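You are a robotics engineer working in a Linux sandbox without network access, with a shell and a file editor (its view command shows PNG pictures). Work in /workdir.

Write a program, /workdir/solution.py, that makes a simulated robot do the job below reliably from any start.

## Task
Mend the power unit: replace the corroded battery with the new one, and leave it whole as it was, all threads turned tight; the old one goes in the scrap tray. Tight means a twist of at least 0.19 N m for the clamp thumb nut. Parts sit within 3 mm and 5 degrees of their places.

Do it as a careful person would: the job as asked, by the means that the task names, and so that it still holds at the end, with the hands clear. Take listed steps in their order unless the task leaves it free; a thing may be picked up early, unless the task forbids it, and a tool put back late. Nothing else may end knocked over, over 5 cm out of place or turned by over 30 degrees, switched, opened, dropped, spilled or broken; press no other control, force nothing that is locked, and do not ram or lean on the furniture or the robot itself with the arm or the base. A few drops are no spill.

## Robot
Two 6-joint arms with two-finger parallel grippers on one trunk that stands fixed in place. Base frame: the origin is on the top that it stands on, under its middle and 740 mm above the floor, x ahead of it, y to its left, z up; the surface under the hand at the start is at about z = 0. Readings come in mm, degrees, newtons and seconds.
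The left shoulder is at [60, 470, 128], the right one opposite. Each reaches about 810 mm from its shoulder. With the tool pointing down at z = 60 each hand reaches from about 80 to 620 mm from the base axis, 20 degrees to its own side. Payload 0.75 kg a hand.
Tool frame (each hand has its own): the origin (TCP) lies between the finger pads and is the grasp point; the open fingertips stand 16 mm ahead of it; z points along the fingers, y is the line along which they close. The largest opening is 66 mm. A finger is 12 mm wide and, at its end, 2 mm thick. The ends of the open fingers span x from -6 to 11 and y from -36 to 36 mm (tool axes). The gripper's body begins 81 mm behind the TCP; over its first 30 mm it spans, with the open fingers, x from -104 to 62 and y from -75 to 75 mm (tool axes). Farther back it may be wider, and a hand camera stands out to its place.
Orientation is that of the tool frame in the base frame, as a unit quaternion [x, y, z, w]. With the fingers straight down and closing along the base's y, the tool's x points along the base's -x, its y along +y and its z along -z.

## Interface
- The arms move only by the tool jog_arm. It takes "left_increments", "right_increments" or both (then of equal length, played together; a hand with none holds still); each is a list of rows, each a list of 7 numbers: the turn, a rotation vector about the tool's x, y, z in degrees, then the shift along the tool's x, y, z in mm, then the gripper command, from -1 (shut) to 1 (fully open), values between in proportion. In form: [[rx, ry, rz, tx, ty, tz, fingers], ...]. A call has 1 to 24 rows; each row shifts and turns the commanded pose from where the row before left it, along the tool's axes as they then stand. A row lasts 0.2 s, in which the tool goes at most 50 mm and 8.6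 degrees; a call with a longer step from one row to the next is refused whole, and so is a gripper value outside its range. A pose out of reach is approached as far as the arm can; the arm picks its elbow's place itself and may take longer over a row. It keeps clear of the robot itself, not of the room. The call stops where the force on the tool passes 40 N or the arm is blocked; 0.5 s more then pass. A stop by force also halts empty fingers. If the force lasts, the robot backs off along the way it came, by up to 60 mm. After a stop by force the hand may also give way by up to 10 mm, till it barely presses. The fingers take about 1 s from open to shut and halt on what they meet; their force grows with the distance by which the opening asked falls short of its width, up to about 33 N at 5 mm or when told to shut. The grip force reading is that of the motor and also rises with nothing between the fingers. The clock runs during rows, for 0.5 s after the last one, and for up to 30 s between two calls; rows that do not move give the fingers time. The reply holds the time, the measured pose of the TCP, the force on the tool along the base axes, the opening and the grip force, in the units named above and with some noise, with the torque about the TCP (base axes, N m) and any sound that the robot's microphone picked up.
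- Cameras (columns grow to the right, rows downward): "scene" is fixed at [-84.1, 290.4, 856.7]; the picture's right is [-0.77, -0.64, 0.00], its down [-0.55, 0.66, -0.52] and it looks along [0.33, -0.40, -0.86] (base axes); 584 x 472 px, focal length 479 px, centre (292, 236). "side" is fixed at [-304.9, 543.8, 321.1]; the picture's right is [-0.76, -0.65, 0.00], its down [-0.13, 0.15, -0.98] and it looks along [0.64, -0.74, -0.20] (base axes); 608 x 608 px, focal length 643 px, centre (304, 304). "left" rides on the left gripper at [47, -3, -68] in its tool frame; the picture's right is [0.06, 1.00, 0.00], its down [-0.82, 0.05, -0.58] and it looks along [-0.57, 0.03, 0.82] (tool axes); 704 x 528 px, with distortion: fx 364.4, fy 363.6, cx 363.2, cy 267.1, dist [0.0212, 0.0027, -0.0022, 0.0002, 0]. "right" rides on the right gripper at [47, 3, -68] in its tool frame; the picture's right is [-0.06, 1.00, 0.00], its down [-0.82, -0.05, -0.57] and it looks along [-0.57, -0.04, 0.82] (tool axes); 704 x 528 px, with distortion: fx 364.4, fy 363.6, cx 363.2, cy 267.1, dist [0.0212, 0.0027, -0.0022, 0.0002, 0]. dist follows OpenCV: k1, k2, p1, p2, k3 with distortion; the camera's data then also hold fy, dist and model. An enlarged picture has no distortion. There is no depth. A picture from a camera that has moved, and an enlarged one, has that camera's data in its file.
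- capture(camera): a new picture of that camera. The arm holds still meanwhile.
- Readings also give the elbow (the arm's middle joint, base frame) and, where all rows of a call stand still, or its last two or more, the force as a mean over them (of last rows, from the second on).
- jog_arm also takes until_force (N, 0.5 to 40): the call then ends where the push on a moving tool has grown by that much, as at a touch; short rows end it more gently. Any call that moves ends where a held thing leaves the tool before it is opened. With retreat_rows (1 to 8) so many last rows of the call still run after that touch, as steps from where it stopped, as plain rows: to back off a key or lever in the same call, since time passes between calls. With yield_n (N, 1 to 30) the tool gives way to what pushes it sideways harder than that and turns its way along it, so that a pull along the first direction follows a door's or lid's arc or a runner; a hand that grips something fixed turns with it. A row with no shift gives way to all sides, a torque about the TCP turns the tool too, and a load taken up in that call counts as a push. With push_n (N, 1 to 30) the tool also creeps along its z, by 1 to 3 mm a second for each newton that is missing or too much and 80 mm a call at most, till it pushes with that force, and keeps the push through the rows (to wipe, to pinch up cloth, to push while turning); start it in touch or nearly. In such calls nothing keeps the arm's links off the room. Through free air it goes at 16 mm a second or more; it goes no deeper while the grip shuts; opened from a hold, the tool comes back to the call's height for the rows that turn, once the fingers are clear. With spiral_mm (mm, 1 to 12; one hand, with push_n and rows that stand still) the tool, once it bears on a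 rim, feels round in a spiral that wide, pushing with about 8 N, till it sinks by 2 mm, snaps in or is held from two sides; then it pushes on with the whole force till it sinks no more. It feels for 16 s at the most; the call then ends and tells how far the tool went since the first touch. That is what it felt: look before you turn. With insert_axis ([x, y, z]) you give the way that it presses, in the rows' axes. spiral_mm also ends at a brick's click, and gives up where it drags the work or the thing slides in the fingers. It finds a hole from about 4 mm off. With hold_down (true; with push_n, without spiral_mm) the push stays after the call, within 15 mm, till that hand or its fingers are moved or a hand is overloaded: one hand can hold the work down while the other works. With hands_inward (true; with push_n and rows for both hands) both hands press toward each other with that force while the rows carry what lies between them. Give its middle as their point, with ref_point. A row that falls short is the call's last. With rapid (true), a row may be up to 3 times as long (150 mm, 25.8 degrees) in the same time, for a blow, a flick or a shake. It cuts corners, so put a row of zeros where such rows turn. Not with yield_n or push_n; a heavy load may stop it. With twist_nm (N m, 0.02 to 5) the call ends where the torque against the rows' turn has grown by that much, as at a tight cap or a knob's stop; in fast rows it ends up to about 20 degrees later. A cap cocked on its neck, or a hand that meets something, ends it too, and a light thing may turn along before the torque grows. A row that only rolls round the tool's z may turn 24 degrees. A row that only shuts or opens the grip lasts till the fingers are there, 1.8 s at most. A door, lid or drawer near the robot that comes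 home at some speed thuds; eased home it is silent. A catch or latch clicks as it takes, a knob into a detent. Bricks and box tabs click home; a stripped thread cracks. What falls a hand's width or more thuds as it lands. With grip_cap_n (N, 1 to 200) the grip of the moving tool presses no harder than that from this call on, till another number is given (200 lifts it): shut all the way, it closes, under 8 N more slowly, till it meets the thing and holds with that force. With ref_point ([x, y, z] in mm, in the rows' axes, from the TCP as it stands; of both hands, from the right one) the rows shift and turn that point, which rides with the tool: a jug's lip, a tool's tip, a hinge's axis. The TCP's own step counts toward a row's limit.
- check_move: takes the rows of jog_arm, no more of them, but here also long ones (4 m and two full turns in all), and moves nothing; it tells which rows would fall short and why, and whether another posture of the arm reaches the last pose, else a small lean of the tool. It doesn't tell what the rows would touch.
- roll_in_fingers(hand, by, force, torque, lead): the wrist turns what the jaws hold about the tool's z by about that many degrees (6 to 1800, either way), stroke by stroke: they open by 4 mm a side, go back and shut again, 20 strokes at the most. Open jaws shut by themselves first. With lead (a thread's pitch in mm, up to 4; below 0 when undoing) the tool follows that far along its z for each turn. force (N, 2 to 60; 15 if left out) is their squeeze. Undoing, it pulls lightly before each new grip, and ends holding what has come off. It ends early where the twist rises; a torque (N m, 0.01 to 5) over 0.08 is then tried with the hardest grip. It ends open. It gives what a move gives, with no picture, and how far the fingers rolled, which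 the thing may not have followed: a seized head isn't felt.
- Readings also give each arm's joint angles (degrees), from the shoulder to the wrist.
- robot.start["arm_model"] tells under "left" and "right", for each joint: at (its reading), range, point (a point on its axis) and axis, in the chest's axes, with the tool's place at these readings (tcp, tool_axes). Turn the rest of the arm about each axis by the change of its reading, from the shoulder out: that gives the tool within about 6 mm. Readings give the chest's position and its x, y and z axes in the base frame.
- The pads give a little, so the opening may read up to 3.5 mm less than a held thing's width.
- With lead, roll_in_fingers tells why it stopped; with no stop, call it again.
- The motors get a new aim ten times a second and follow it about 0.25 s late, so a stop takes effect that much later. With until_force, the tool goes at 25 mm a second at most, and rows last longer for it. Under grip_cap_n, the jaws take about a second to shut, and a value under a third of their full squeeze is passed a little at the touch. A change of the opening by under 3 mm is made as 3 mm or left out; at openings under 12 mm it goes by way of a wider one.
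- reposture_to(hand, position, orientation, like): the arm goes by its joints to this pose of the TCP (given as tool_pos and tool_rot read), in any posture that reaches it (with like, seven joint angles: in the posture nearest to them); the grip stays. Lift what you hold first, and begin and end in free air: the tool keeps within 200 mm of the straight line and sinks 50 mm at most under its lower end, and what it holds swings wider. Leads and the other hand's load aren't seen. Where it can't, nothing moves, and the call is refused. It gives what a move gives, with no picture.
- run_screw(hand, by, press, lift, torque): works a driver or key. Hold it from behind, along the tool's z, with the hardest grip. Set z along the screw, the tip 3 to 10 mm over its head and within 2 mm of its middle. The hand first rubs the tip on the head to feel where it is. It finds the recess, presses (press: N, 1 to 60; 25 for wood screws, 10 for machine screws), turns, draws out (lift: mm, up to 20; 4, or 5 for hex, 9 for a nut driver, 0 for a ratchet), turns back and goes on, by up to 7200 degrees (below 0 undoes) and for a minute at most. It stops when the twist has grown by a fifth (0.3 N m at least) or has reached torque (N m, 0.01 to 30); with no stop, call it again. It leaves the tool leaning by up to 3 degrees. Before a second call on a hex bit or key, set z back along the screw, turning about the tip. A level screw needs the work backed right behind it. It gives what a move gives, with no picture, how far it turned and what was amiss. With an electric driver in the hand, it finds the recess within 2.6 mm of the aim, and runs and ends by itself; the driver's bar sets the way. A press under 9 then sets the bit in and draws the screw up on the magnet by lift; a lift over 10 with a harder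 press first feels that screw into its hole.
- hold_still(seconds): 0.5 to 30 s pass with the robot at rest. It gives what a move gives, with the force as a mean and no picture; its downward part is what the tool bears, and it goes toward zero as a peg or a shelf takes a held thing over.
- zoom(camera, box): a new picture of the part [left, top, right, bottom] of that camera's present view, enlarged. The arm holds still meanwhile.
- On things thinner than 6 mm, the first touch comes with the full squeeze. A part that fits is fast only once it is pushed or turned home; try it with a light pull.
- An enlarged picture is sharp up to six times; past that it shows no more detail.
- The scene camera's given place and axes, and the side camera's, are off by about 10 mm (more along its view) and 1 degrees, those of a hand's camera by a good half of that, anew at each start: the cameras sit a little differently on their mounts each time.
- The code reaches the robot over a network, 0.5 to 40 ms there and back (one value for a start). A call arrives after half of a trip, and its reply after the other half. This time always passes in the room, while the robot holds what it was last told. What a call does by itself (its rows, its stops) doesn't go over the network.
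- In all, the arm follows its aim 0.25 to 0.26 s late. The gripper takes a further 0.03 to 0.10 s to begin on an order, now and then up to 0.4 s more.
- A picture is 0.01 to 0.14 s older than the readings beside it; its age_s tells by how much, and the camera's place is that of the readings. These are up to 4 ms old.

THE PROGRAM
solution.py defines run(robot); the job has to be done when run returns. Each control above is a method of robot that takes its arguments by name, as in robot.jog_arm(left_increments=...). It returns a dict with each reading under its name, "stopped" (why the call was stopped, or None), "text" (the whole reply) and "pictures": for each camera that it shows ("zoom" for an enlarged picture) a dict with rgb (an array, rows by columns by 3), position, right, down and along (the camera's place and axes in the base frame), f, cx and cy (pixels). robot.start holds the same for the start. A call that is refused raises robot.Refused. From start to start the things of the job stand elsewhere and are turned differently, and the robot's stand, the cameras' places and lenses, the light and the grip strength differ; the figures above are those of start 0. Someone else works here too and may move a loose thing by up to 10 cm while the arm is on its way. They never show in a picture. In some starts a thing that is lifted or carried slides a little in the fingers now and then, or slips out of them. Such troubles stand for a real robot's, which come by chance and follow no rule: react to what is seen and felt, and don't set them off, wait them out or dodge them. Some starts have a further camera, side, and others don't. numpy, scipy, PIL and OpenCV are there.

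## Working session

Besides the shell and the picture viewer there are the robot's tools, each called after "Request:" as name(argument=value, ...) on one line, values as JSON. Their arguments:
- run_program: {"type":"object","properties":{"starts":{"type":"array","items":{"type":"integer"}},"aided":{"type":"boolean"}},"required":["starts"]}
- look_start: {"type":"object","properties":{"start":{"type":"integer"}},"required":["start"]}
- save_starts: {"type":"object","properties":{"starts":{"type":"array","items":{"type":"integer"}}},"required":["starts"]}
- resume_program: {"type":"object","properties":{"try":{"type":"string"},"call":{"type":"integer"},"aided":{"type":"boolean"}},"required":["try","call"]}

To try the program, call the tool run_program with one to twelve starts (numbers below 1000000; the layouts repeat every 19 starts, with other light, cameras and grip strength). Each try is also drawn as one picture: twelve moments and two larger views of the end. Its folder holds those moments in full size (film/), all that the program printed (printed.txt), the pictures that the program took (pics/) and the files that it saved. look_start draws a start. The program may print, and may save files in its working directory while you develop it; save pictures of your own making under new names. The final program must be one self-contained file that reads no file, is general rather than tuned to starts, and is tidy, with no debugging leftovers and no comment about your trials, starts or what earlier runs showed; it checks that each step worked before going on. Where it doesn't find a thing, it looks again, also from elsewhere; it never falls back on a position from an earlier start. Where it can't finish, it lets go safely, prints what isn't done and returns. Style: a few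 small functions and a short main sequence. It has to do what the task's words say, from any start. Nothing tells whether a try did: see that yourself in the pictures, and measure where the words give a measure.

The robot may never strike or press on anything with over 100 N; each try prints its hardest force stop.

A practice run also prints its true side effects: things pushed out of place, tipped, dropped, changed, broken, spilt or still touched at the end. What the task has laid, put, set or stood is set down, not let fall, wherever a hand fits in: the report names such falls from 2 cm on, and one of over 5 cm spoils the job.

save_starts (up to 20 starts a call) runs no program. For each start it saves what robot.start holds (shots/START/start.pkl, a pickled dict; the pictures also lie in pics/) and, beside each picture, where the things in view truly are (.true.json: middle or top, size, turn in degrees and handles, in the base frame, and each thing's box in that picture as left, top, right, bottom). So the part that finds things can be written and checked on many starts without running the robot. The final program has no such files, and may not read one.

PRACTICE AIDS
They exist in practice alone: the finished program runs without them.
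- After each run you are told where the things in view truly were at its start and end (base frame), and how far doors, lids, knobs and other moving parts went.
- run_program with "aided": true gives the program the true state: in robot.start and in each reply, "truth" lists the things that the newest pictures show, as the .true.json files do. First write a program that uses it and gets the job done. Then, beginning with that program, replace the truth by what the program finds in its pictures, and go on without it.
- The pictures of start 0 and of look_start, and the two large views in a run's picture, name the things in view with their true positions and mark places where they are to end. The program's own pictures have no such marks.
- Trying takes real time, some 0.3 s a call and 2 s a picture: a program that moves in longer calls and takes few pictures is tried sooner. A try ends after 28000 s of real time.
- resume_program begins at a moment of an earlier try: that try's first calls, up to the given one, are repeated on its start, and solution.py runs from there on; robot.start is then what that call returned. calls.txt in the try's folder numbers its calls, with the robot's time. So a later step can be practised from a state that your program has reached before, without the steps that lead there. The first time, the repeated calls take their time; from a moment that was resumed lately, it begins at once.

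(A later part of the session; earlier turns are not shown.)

```bash
cd /workdir; cat src/c_job.py; cat src/z_hooks.py; cat tools/mk.sh
```

```text
# ---------------------------------------------------------------- the work place

# How far off a thing may be, along and about its own axes.
SPOTTED, NEARLY, JUST_SEEN = (9, 9, 20, 4, 4, 4), (5, 5, 3, 1.2, 1.2, 3), (2, 2, 1.5, 0.7, 0.7, 1)
IN_FINGERS = (1, 2.5, 2.5, 3, 1, 1)
SWING, PITCH, THREAD = 165, 1.0, 6      # the wrist's turn to either side; mm a turn; mm in all
SNUG, TIGHT = 0.18, 0.42                # N m, as the wrist reads them, its friction included


class Bench:
    """The arms, and what is known of the things before them."""

    def __init__(self, robot):
        self.robot, self.arms = robot, [Arm(robot, "right"), Arm(robot, "left")]
        self.unit, self.tray = Thing("power unit", UNIT, 60), Thing("scrap tray", TRAY, 30)
        self.old = Thing("old battery", battery(GREY), 48, 43, (0, 0, 7), 12)
        self.new = Thing("new battery", battery(GREEN), 48, 43, (0, 0, 7), 12)
        self.bar = Thing("clamp bar", BAR, 19, 18, (0, 0, 59), 18)
        self.nuts = [Thing("thumb nut", NUT, 20, 24, (0, y, 69), 8) for y in STUDS]
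        self.connector = Thing("connector", CONNECTOR, 29, 14, (28.6, 0, 59), 7)
        self.things = [self.unit, self.tray, self.old, self.new, self.bar, *self.nuts, self.connector]
        self.suspect = None
        for part in (self.old, self.bar, *self.nuts, self.connector):
            part.carrier, part.place = self.unit, part.seat

    def bodies(self, thing):
        """A thing and the parts on it, in its own frame."""
        return [(thing.solids, pose())] + [(t.solids, t.place) for t in self.things if t.carrier is thing]

    def besides(self, thing):
        """All else that has been found."""
        return [(t.solids, t.pose) for t in self.things
                if t is not thing and t.carrier is not thing and t.place is not None]

    def use(self, arm):
        for other in self.arms:
            if other is not arm:
                other.rest()
        return arm

    def nearest(self, T):
        return min(self.arms, key=lambda arm: arm.distance(T))

    def look(self, picture, thing, doubt):
        """Bring a thing's pose up to date from a picture."""
        if thing.solids is NUT:
            T, share = fit_rings(picture, thing.pose, round(2 * max(doubt[:2])))
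        else:
            T, share = fit_edges(picture, self.bodies(thing), thing.pose, self.besides(thing),
                                 doubt, thing.grip)
        if share < (0.25 if thing.solids is NUT else 0.4):
            raise Trouble(f"the {thing.name} is not where it was thought to be")
        if not (thing.solids is NUT and thing.carrier and norm(gap(thing.pose, T)[:3]) < 2):
            thing.put(T, thing.carrier)

    def hunches(self, thing):
        """Places to look for a thing: where it was, where a fixed camera sees it, then everywhere."""
        if thing.place is not None:
            yield from thing.pose[:2, 3] + grid((0, -90, 90), [0])
        self.use(None)
        for camera in ("scene", "side"):
            if camera in self.robot.start["pictures"]:
                picture = Picture(self.robot.capture(camera=camera)["pictures"][camera])
                yield spot(picture, self.bodies(thing), (280, 0), (240, 560))[0][:2, 3]
        yield from grid((250, 120, 380), (-100, 150, -350, 350))

    def find(self, thing):
        """Search the table for a thing; gives the arm that saw it and that arm's picture."""
        for middle in self.hunches(thing):
            above = down((*middle, 285), 0) @ pose((30, 0, 0))
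            arm = self.use(next((a for a in self.arms if a.held), self.nearest(above)))
            above[:2, 3] += (arm.shoulder - above[:3, 3])[:2] * max(0, 1 - 430 / arm.distance(above))
            arm.travel(above)
            picture = arm.picture()
            T, score = spot(picture, self.bodies(thing), middle, (140, 140))
            if score > 0.55:
                thing.put(T)
                try:
                    self.look(picture, thing, NEARLY if arm.views else SPOTTED)
                    return arm, picture
                except Trouble as trouble:
                    print(trouble)
        raise Trouble(f"the {thing.name} can't be found")

    def survey(self):
        """Find the unit, calibrate both arms on it, then find the tray and the new battery."""
        self.use(None)
        for arm in self.arms:
            mount_camera(arm)
        self.add_view(*self.find(self.unit))
        for arm in sorted(self.arms, key=lambda arm: -len(arm.views)):
            side = np.sign(arm.shoulder[1])
            for height, yaw in ((210, 0), (150, 90), (140, 0), (150, -90), (160, -170)):
                T = self.unit.pose @ down((15, 20, height), side * yaw)
                T[:2, 3] += (arm.shoulder - T[:3, 3])[:2] * max(0, 1 - 510 / arm.distance(T))
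                self.use(arm).travel(T)
                self.add_view(arm, arm.picture())
            if len(arm.views) < 3:
                raise Trouble(f"the {arm.name} arm could not be calibrated")
        self.find(self.tray)
        self.find(self.new)

    def add_view(self, arm, picture):
        try:
            if not arm.views:
                self.unit.put(spot(picture, self.bodies(self.unit), self.unit.pose[:2, 3], (70, 70))[0])
            self.look(picture, self.unit, NEARLY if len(arm.views) > 1 else SPOTTED)
        except Trouble as trouble:
            return print(trouble)
        arm.views.append((arm.q, inv(picture.place) @ self.unit.pose))
        calibrate(self.arms, self.unit)

    def free_place(self, thing, arms):
        """The nearest pose on the table that these arms reach, with room for thing and gripper."""
        taken = np.vstack([apply(T, a + (b - a) * np.linspace(0, 1, int(norm(b - a) / 8) + 2)[:, None])
                           for solids, T in self.besides(thing) for solid in solids for a, b in solid.edges])
        needs = [(thing.solids, pose())] + [(gripper(thing.width + 20), grasp) for grasp in grasps(thing)]
        unit = gap(pose(), self.unit.pose)
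        spots = grid(np.arange(70, unit[0] + 40, 10), np.arange(-450, 451, 10), [0])
        for point in spots[np.argsort(norm(spots - thing.pose[:3, 3], axis=1))]:
            if (norm(point) > 145 and all(200 < arm.distance(pose(point)) < REACH - 15 for arm in arms)
                    and norm(taken[:, :2] - point[:2], axis=1).min() > 20):
                for T in (pose(point, (0, 0, unit[5] + yaw)) for yaw in (0, 90, -90)):
                    if (not any(covers(body, point) for body in self.besides(thing)) and
                            all(solid.heights(apply(inv(T @ place), taken)).max(1).min() > 12
                                for solids, place in needs for solid in solids)):
                        return T
        raise Trouble(f"there is no room for the {thing.name}")


def covers(body, point):
    solids, T = body
    return solids[0].heights(apply(inv(T), point + (0, 0, 2))).max() < 0


def grasps(thing):
    return [down((0, 0, thing.grip), yaw) for yaw in (90, -90)]


# ---------------------------------------------------------------- the steps

def reach_for(bench, arm, thing, destination):
    """Bring the open fingers around a thing, watching it on the way."""
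    grasp = min(grasps(thing), key=lambda grasp: max(
        abs(arm.joints_for(T @ grasp)[5]) for T in (thing.pose, destination)))
    watched = thing.carrier or thing
    bench.use(arm).open(min(thing.width + 20, 66))
    length = thing.solids[0].corners[:, 1].max()
    arm.travel(thing.pose @ grasp @ pose((length - 25, 0, -70)))
    bench.suspect = watched
    bench.look(arm.picture(), watched, NEARLY)
    arm.move(raised(thing.pose @ grasp, 42))
    arm.settle(raised(thing.pose @ grasp, 20 + thing.solids[0].corners[:, 2].max() - thing.grip + 8), 1)
    bench.look(arm.picture(), watched, JUST_SEEN)
    bench.suspect = None
    arm.settle(thing.pose @ grasp, 0.8)


def close_on(bench, arm, thing):
    arm.open(0)
    if abs(arm.width - thing.width) > 4:
        raise Trouble(f"the fingers missed the {thing.name}")
    held = gap(pose(), inv(thing.pose) @ arm.pose @ pose(turn=(0, 180, 0)))
    arm.held = thing
    thing.put(inv(pose((0, held[1] * (thing.solids is not NUT), held[2]), (0, 0, 90 * np.sign(held[5]))) @ pose(turn=(0, 180, 0))))
    thing.carrier = arm


def lift(bench, arm, thing, height):
    arm.move(raised(arm.pose, height), step=1.5, touching=True)
    arm.move(raised(arm.pose, 10), step=5)
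    bench.look(arm.picture(), thing, IN_FINGERS)


def let_go(arm, thing, carrier=None):
    thing.put(thing.pose, carrier)
    arm.ease()
    arm.open(min(thing.width + 16, 66))
    arm.move(raised(arm.pose, 35), step=8)


def easiest(arm, nut, destination):
    """A nut is round: count its turn in the fingers so that the wrist gets there most easily."""
    options = [pose(nut.place[:3, 3]) @ pose(turn=Rotation.from_matrix(grasp[:3, :3].T).as_rotvec(degrees=True))
               for grasp in grasps(nut)]
    return min(options, key=lambda T: abs(arm.joints_for(destination @ inv(T))[5]))


def set_down(bench, arm, thing, place):
    if thing.solids is NUT:
        thing.place = easiest(arm, thing, place)
    arm.travel(raised(place, 14) @ inv(thing.place))
    bench.look(arm.picture(), thing, IN_FINGERS)
    arm.move(raised(place, 6) @ inv(thing.place), step=4)
    arm.lower(place @ inv(thing.place), 7)
    let_go(arm, thing)
    flat = gap(pose(), thing.pose)
    thing.put(pose((*flat[:2], place[2, 3]), (0, 0, flat[5])))


def regrip(arm, point, angle):
    """Let go of a nut, centre the fingers on this point, turn to this angle and grip again."""
    arm.open(44)
    arm.twist(angle)
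    arm.settle(down(point, gap(pose(), arm.pose @ pose(turn=(0, 180, 0)))[5]), 1)
    arm.open(0)
    if abs(arm.width - 24) > 4:
        raise Trouble("the fingers missed the thumb nut")


def unscrew(bench, arm, nut):
    """Undo a nut; the fingers keep hold of it once it is free."""
    for count in range(16):
        risen = min(count * 2 * SWING / 360 * PITCH, THREAD)
        regrip(arm, apply(nut.pose, (0, 0, nut.grip + 1 + risen)), SWING)
        arm.twist(-SWING)
        if risen > THREAD - 1.5 and arm.gives():
            nut.put(inv(down((0, 0, nut.grip), 0)))
            nut.carrier, arm.held = arm, nut
            return
    raise Trouble("the thumb nut does not come off")


def run_down(bench, arm, nut):
    """Turn a nut that has caught the thread down to a little above the bar."""
    nut.carrier, nut.place = bench.unit, nut.seat
    for _ in range(5):
        regrip(arm, apply(nut.pose, (0, 0, nut.grip + 1)), -SWING)
        arm.twist(SWING)
    arm.open(44)
    arm.move(raised(arm.pose, 25), step=8)


def tighten(bench, nut, torque):
    """Turn a nut on in small steps, till the wrist feels this torque."""
    arm = bench.nearest(nut.pose)
    reach_for(bench, arm, nut, nut.pose)
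    for _ in range(5):
        regrip(arm, apply(nut.pose, (0, 0, nut.grip + 1)), -SWING)
        angle, felt = -SWING, 0
        while angle < SWING - 10 and felt < torque:
            angle += np.clip((TIGHT - felt) / 0.025, 4, 15)
            arm.twist(angle)
            felt = arm.torque[2]
        if felt >= torque:
            arm.twist(arm.sense * arm.q[5])
            arm.open(44)
            return arm.move(raised(arm.pose, 25), step=8)
    raise Trouble("the thumb nut does not get tight")


def take_out(bench, part, place=None):
    arm = bench.arms[0] if place is not None else bench.nearest(part.pose)
    place = bench.free_place(part, [arm]) if place is None else place
    reach_for(bench, arm, part, place)
    if part.solids is NUT:
        unscrew(bench, arm, part)
    else:
        close_on(bench, arm, part)
    lift(bench, arm, part, 22 if part is bench.connector else part.entry + 4)
    set_down(bench, arm, part, place)


def fetch(bench, part):
    """Have the other arm set a part down within reach of the arm that is to fit it."""
    seat = bench.unit.pose @ part.seat
    arm = min(bench.arms, key=lambda arm: max(arm.distance(part.pose), arm.distance(seat)))
    if arm.distance(part.pose) > REACH or arm.distance(seat) > REACH - 45:
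        helper, arm = bench.nearest(part.pose), bench.nearest(seat)
        place = bench.free_place(part, bench.arms)
        reach_for(bench, helper, part, place)
        close_on(bench, helper, part)
        lift(bench, helper, part, 5)
        set_down(bench, helper, part, place)
    return arm


def pick_up(bench, part):
    arm = fetch(bench, part)
    reach_for(bench, arm, part, bench.unit.pose @ part.seat)
    if part.solids is NUT:
        angle = arm.sense * arm.aim[5]
        arm.twist(angle - 90 * np.sign(angle))
        arm.open(0)
        arm.open(40)
        arm.twist(angle)
    close_on(bench, arm, part)
    lift(bench, arm, part, 5)
    return arm


def line_up(bench, arm, part):
    """Hold a part just over its seat."""
    def entry():
        return bench.unit.pose @ raised(part.seat, part.entry) @ inv(part.place)

    if part.solids is NUT:
        part.place = easiest(arm, part, bench.unit.pose @ part.seat)
    arm.travel(raised(entry(), 25))
    picture = arm.picture()
    bench.look(picture, part, IN_FINGERS)
    bench.look(picture, bench.unit, NEARLY)
    arm.settle(arm.hover(entry(), 6), 1)
    bench.look(arm.picture(), bench.unit, JUST_SEEN)
    if part.solids is NUT:
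        before = part.pose
        arm.twist(-SWING)
        part.place = part.place @ pose(turn=(0, 0, gap(part.pose, before)[5]))
    arm.settle(arm.hover(entry(), 5))


def home(bench, arm, part):
    """Push a part that has found its way in down to its seat; whether it got there."""
    seat = bench.unit.pose @ part.seat
    if part.solids is NUT:
        arm.twist(SWING)
        return not arm.gives()
    goal = seat @ inv(part.place)
    heard = arm.lower(goal, 34 if part is bench.connector else 14)
    print("seated", gap(seat, part.pose))
    return gap(seat, part.pose)[2] < 2.5


def put_in(bench, part):
    arm = pick_up(bench, part)
    for attempt in range(6):
        line_up(bench, arm, part)
        touched = arm.dip(9)
        print("dipped", touched, gap(bench.unit.pose @ part.seat, part.pose))
        if touched and attempt:
            arm.feel_around()
            arm.dip(1)
        if home(bench, arm, part):
            break
        arm.move(raised(arm.pose, 20), step=5)
    else:
        raise Trouble(f"the {part.name} does not go in")
    if part.solids is NUT:
        return run_down(bench, arm, part)
    let_go(arm, part, bench.unit)
    part.place = part.seat


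def persist(bench, step):
    for attempt in range(3):
        try:
            return step()
        except Trouble as trouble:
            print("trouble:", trouble)
            if not bench.suspect:
                raise
            bench.find(bench.suspect)
            bench.suspect = None
    raise Trouble("gave up")


def steps(bench):
    return [("survey", bench.survey), ("fetch", lambda: fetch(bench, bench.new)),
            ("conn", lambda: take_out(bench, bench.connector)),
            ("nut0", lambda: take_out(bench, bench.nuts[0])), ("nut1", lambda: take_out(bench, bench.nuts[1])),
            ("bar", lambda: take_out(bench, bench.bar)),
            ("old", lambda: take_out(bench, bench.old, raised(bench.tray.pose, 4))),
            ("NEW", lambda: put_in(bench, bench.new)), ("BAR", lambda: put_in(bench, bench.bar)),
            ("NUT1", lambda: put_in(bench, bench.nuts[1])), ("NUT0", lambda: put_in(bench, bench.nuts[0])),
            ("T0", lambda: tighten(bench, bench.nuts[0], SNUG)), ("T1", lambda: tighten(bench, bench.nuts[1], TIGHT)),
            ("T2", lambda: tighten(bench, bench.nuts[0], TIGHT)), ("T3", lambda: tighten(bench, bench.nuts[1], TIGHT)),
            ("CONN", lambda: put_in(bench, bench.connector)), ("rest", lambda: bench.use(None))]


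# ================================================================ DEV HOOKS
import pickle, os, time, traceback
np.set_printoptions(precision=1, suppress=True, linewidth=200)
DEV = dict(n=0, calls=0, truth=[], t=0, last=None)
class Spy:
    def __init__(s, robot): s.r = robot; s.start = robot.start; s.Refused = robot.Refused
    def __getattr__(s, k):
        f = getattr(s.r, k)
        def call(**kw):
            r = f(**kw); DEV['calls'] += 1; DEV['t'] = r.get('time', DEV['t']); DEV['reply'] = r
            if r.get('truth'): DEV['truth'] = r['truth']
            if k != 'capture':
                with open('log.pkl', 'ab') as fh: pickle.dump((DEV['calls'], k, kw, {a: b for a, b in r.items() if a not in ('pictures', 'text')}), fh)
            extra = [l for l in r['text'].split('\n') if l and not l.startswith(('left', 'right', 'chest', 'time', 'picture', 'truth'))] if k != 'capture' else []
            if extra: print('    #%d' % DEV['calls'], k, kw.get('by', ''), [e[:230] for e in extra])
            return r
        return call
def truth(name):
    key = {'power unit': 'lock power', 'old battery': 'corroded', 'clamp bar': 'clamp bar'}.get(name, name)
    return ' '.join(f"{np.array(t['centre']).astype(int)}y{t['yaw']:.0f}t{t['tilt']}" for t in DEV['truth'] if key in t['name'] and 'centre' in t)
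def overlay(picture, bodies, T, others, name):
    im = picture.image[:, :, ::-1].clip(0, 255).astype(np.uint8).copy()
    try:
        if bodies[0][0] is NUT:
            a = np.arange(24) * np.pi / 12; px = np.vstack([picture.pixels(T, np.c_[r * np.cos(a), r * np.sin(a), 12 + 0 * a]) for r in (3.3, 11.3)]); ok = px[:, 0] > 0
        else:
            P, px, N, st = outline(picture, bodies, T, others, 5); m, f = nearest_edges(picture, px, N, st, 2); ok = f & (abs(m) < 1)
        for p, o in zip(px, ok): cv2.circle(im, tuple(np.round(p * 8).astype(int).tolist()), 8, (0, 255, 0) if o else (0, 0, 255), -1, cv2.LINE_AA, 3)
    except Trouble: pass
    cv2.imwrite(name + '.jpg', im, [1, 88])
def wrap(name, after):
    f = globals()[name]
    def g(*a, **k):
        r = f(*a, **k); after(r, *a, **k); return r
    globals()[name] = g
wrap('fit_edges', lambda r, *a: DEV.update(last=r)); wrap('fit_rings', lambda r, *a: DEV.update(last=r))
wrap('spot', lambda r, p, b, m, s: print('   spot', np.array(m), gap(pose(), r[0])[[0, 1, 5]], round(float(r[1]), 2)))
wrap('mount_camera', lambda r, arm: print('   mount', arm.name, round(DEV['last'][1], 2), arm.mount[:3, 3]))
def after_cal(r, arms, unit):
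    if sum(len(a.views) for a in arms) > 10 or VERBOSE > 1:
        for a in arms: print('   cal', a.name, a.offset, gap(a.rough_mount, a.mount), 'res', np.array([norm(gap(a.chain(q + a.offset)[0] @ a.mount @ s, unit.pose)[:3]) for q, s in a.views]))
wrap('calibrate', after_cal)
_look = Bench.look
def look(s, picture, thing, doubt):
    DEV['n'] += 1; before = thing.pose; DEV['last'] = None; bodies, others = s.bodies(thing), s.besides(thing)
    try: return _look(s, picture, thing, doubt)
    finally:
        T, q = DEV['last'] or (before, -1)
        tag = 'L%03d' % DEV['n']; overlay(picture, bodies, T, others, tag)
        pickle.dump(dict(rgb=cv2.imencode('.png', picture.raw)[1], K=(picture.focal, picture.centre, picture.dist), place=picture.place, fingers=picture.fingers[0][1], width=picture.w, name=thing.name, guess=before, T=T, doubt=doubt,
                         things=[(t.name, None if t.place is None else t.pose, t.carrier and t.carrier.name) for t in s.things]), open(tag + '.pkl', 'wb'))
        print(f'  {tag} #{DEV["calls"]} {thing.name[:9]:9s} q{q:.2f} d', gap(pose(), inv(before) @ T), 'at', gap(pose(), T), truth(thing.name))
Bench.look = look
_init = Picture.__init__
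def pinit(s, data, *a): _init(s, data, *a); s.raw = data['rgb']
Picture.__init__ = pinit
_picture = Arm.picture
def picture(s):
    p = _picture(s); p.w = s.width; return p
Arm.picture = picture
_settle = Arm.settle
def settle(s, goal, *a):
    n = DEV['calls']; _settle(s, goal, *a); DEV['calls'] - n > 6 and print('   settle', s.name, DEV['calls'] - n, gap(goal, s.pose), s.sag, s.lag)
Arm.settle = settle
_lower = Arm.lower
def lower(s, goal, *a):
    try: return _lower(s, goal, *a)
    finally: print('   lower', gap(goal, s.pose), 'F', DEV['reply'].get(s.name + '_ft_force'))
Arm.lower = lower
def nuts(): return [(t['yaw'], t['foot_top_z'][0]) for t in DEV['truth'] if 'nut' in t['name']], [(t['foot_top_z'], t['tilt']) for t in DEV['truth'] if 'bar' in t['name']]
_twist = Arm.twist
def twist(s, angle, **k):
    a = s.sense * s.aim[5]; _twist(s, angle, **k)
    if s.width < 28 and (abs(a - angle) > 100 or abs(s.torque[2]) > 0.11): print('    tw #%d %.0f' % (DEV['calls'], angle), s.pose[:3, 3], s.width, s.torque[2], *nuts())
Arm.twist = twist
_gives = Arm.gives
def gives(s):
    r = _gives(s); print('   gives', r, s.force); return r
Arm.gives = gives
wrap('close_on', lambda r, b, arm, t: print('   closed', arm.name, arm.width, gap(pose(), t.place)))
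_fp = Bench.free_place
def fp(s, thing, arms):
    t = time.process_time(); T = _fp(s, thing, arms); print('   place', thing.name, gap(s.unit.pose, T)[[0, 1, 5]], round(time.process_time() - t, 1), 's'); return T
Bench.free_place = fp
def save(bench, name):
    ref = lambda c: None if c is None else ('a', bench.arms.index(c)) if c in bench.arms else ('t', bench.things.index(c))
    pickle.dump(dict(arms=[{k: v for k, v in a.__dict__.items() if k not in ('robot', 'held')} for a in bench.arms], held=[ref(a.held) for a in bench.arms],
                     things=[(t.place, ref(t.carrier), {k: v for k, v in t.__dict__.items() if k in ('turns', 'tight')}) for t in bench.things], calls=DEV['calls']), open(f'st_{name}.pkl', 'wb'))
def restore(robot, f):
    d = pickle.load(open(f, 'rb')); start = robot.start; robot.start = pickle.load(open('/workdir/shots/0/start.pkl', 'rb')); bench = Bench(robot)
    ref = lambda c: None if c is None else (bench.arms if c[0] == 'a' else bench.things)[c[1]]
    for a, v, h in zip(bench.arms, d['arms'], d['held']): a.__dict__.update(v); a.held = ref(h); a.read(start)
    for t, (p, c, e) in zip(bench.things, d['things']): t.place, t.carrier = p, ref(c); t.__dict__.update(e)
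    DEV['calls'] = d['calls']; return bench
def run(robot):
    robot = Spy(robot); bench = restore(robot, '/workdir/runs/%s/st_%s.pkl' % RESUME) if RESUME else Bench(robot)
    if 'experiment' in globals(): return experiment(bench)
    todo = steps(bench); names = [n for n, f in todo]
    try:
        for name, step in todo[names.index(RESUME[1]) if RESUME else 0:names.index(LAST) + 1 if LAST else None]:
            print(f'== {name} call {DEV["calls"]} t {DEV["t"]} cpu {time.process_time():.0f}'); save(bench, name); persist(bench, step)
    except Trouble as e:
        print('TROUBLE', e, 'call', DEV['calls']); print(''.join(traceback.format_tb(e.__traceback__)[1:5])); save(bench, 'trouble')
    print('== end call', DEV['calls']); save(bench, 'end')
#!/bin/bash
# mk.sh 'RESUME' 'LAST' [experiment file]
cd /workdir/src; { cat a_base.py b_arm.py c_job.py; echo; echo "RESUME=${1:-None}; LAST=${2:-None}; VERBOSE=${V:-1}"; cat z_hooks.py; [ -n "$3" ] && cat $3; } > ../solution.py; python3 -m py_compile ../solution.py && echo built
```

```bash
cd /workdir; tools/mk.sh None None
```

```text
built
```

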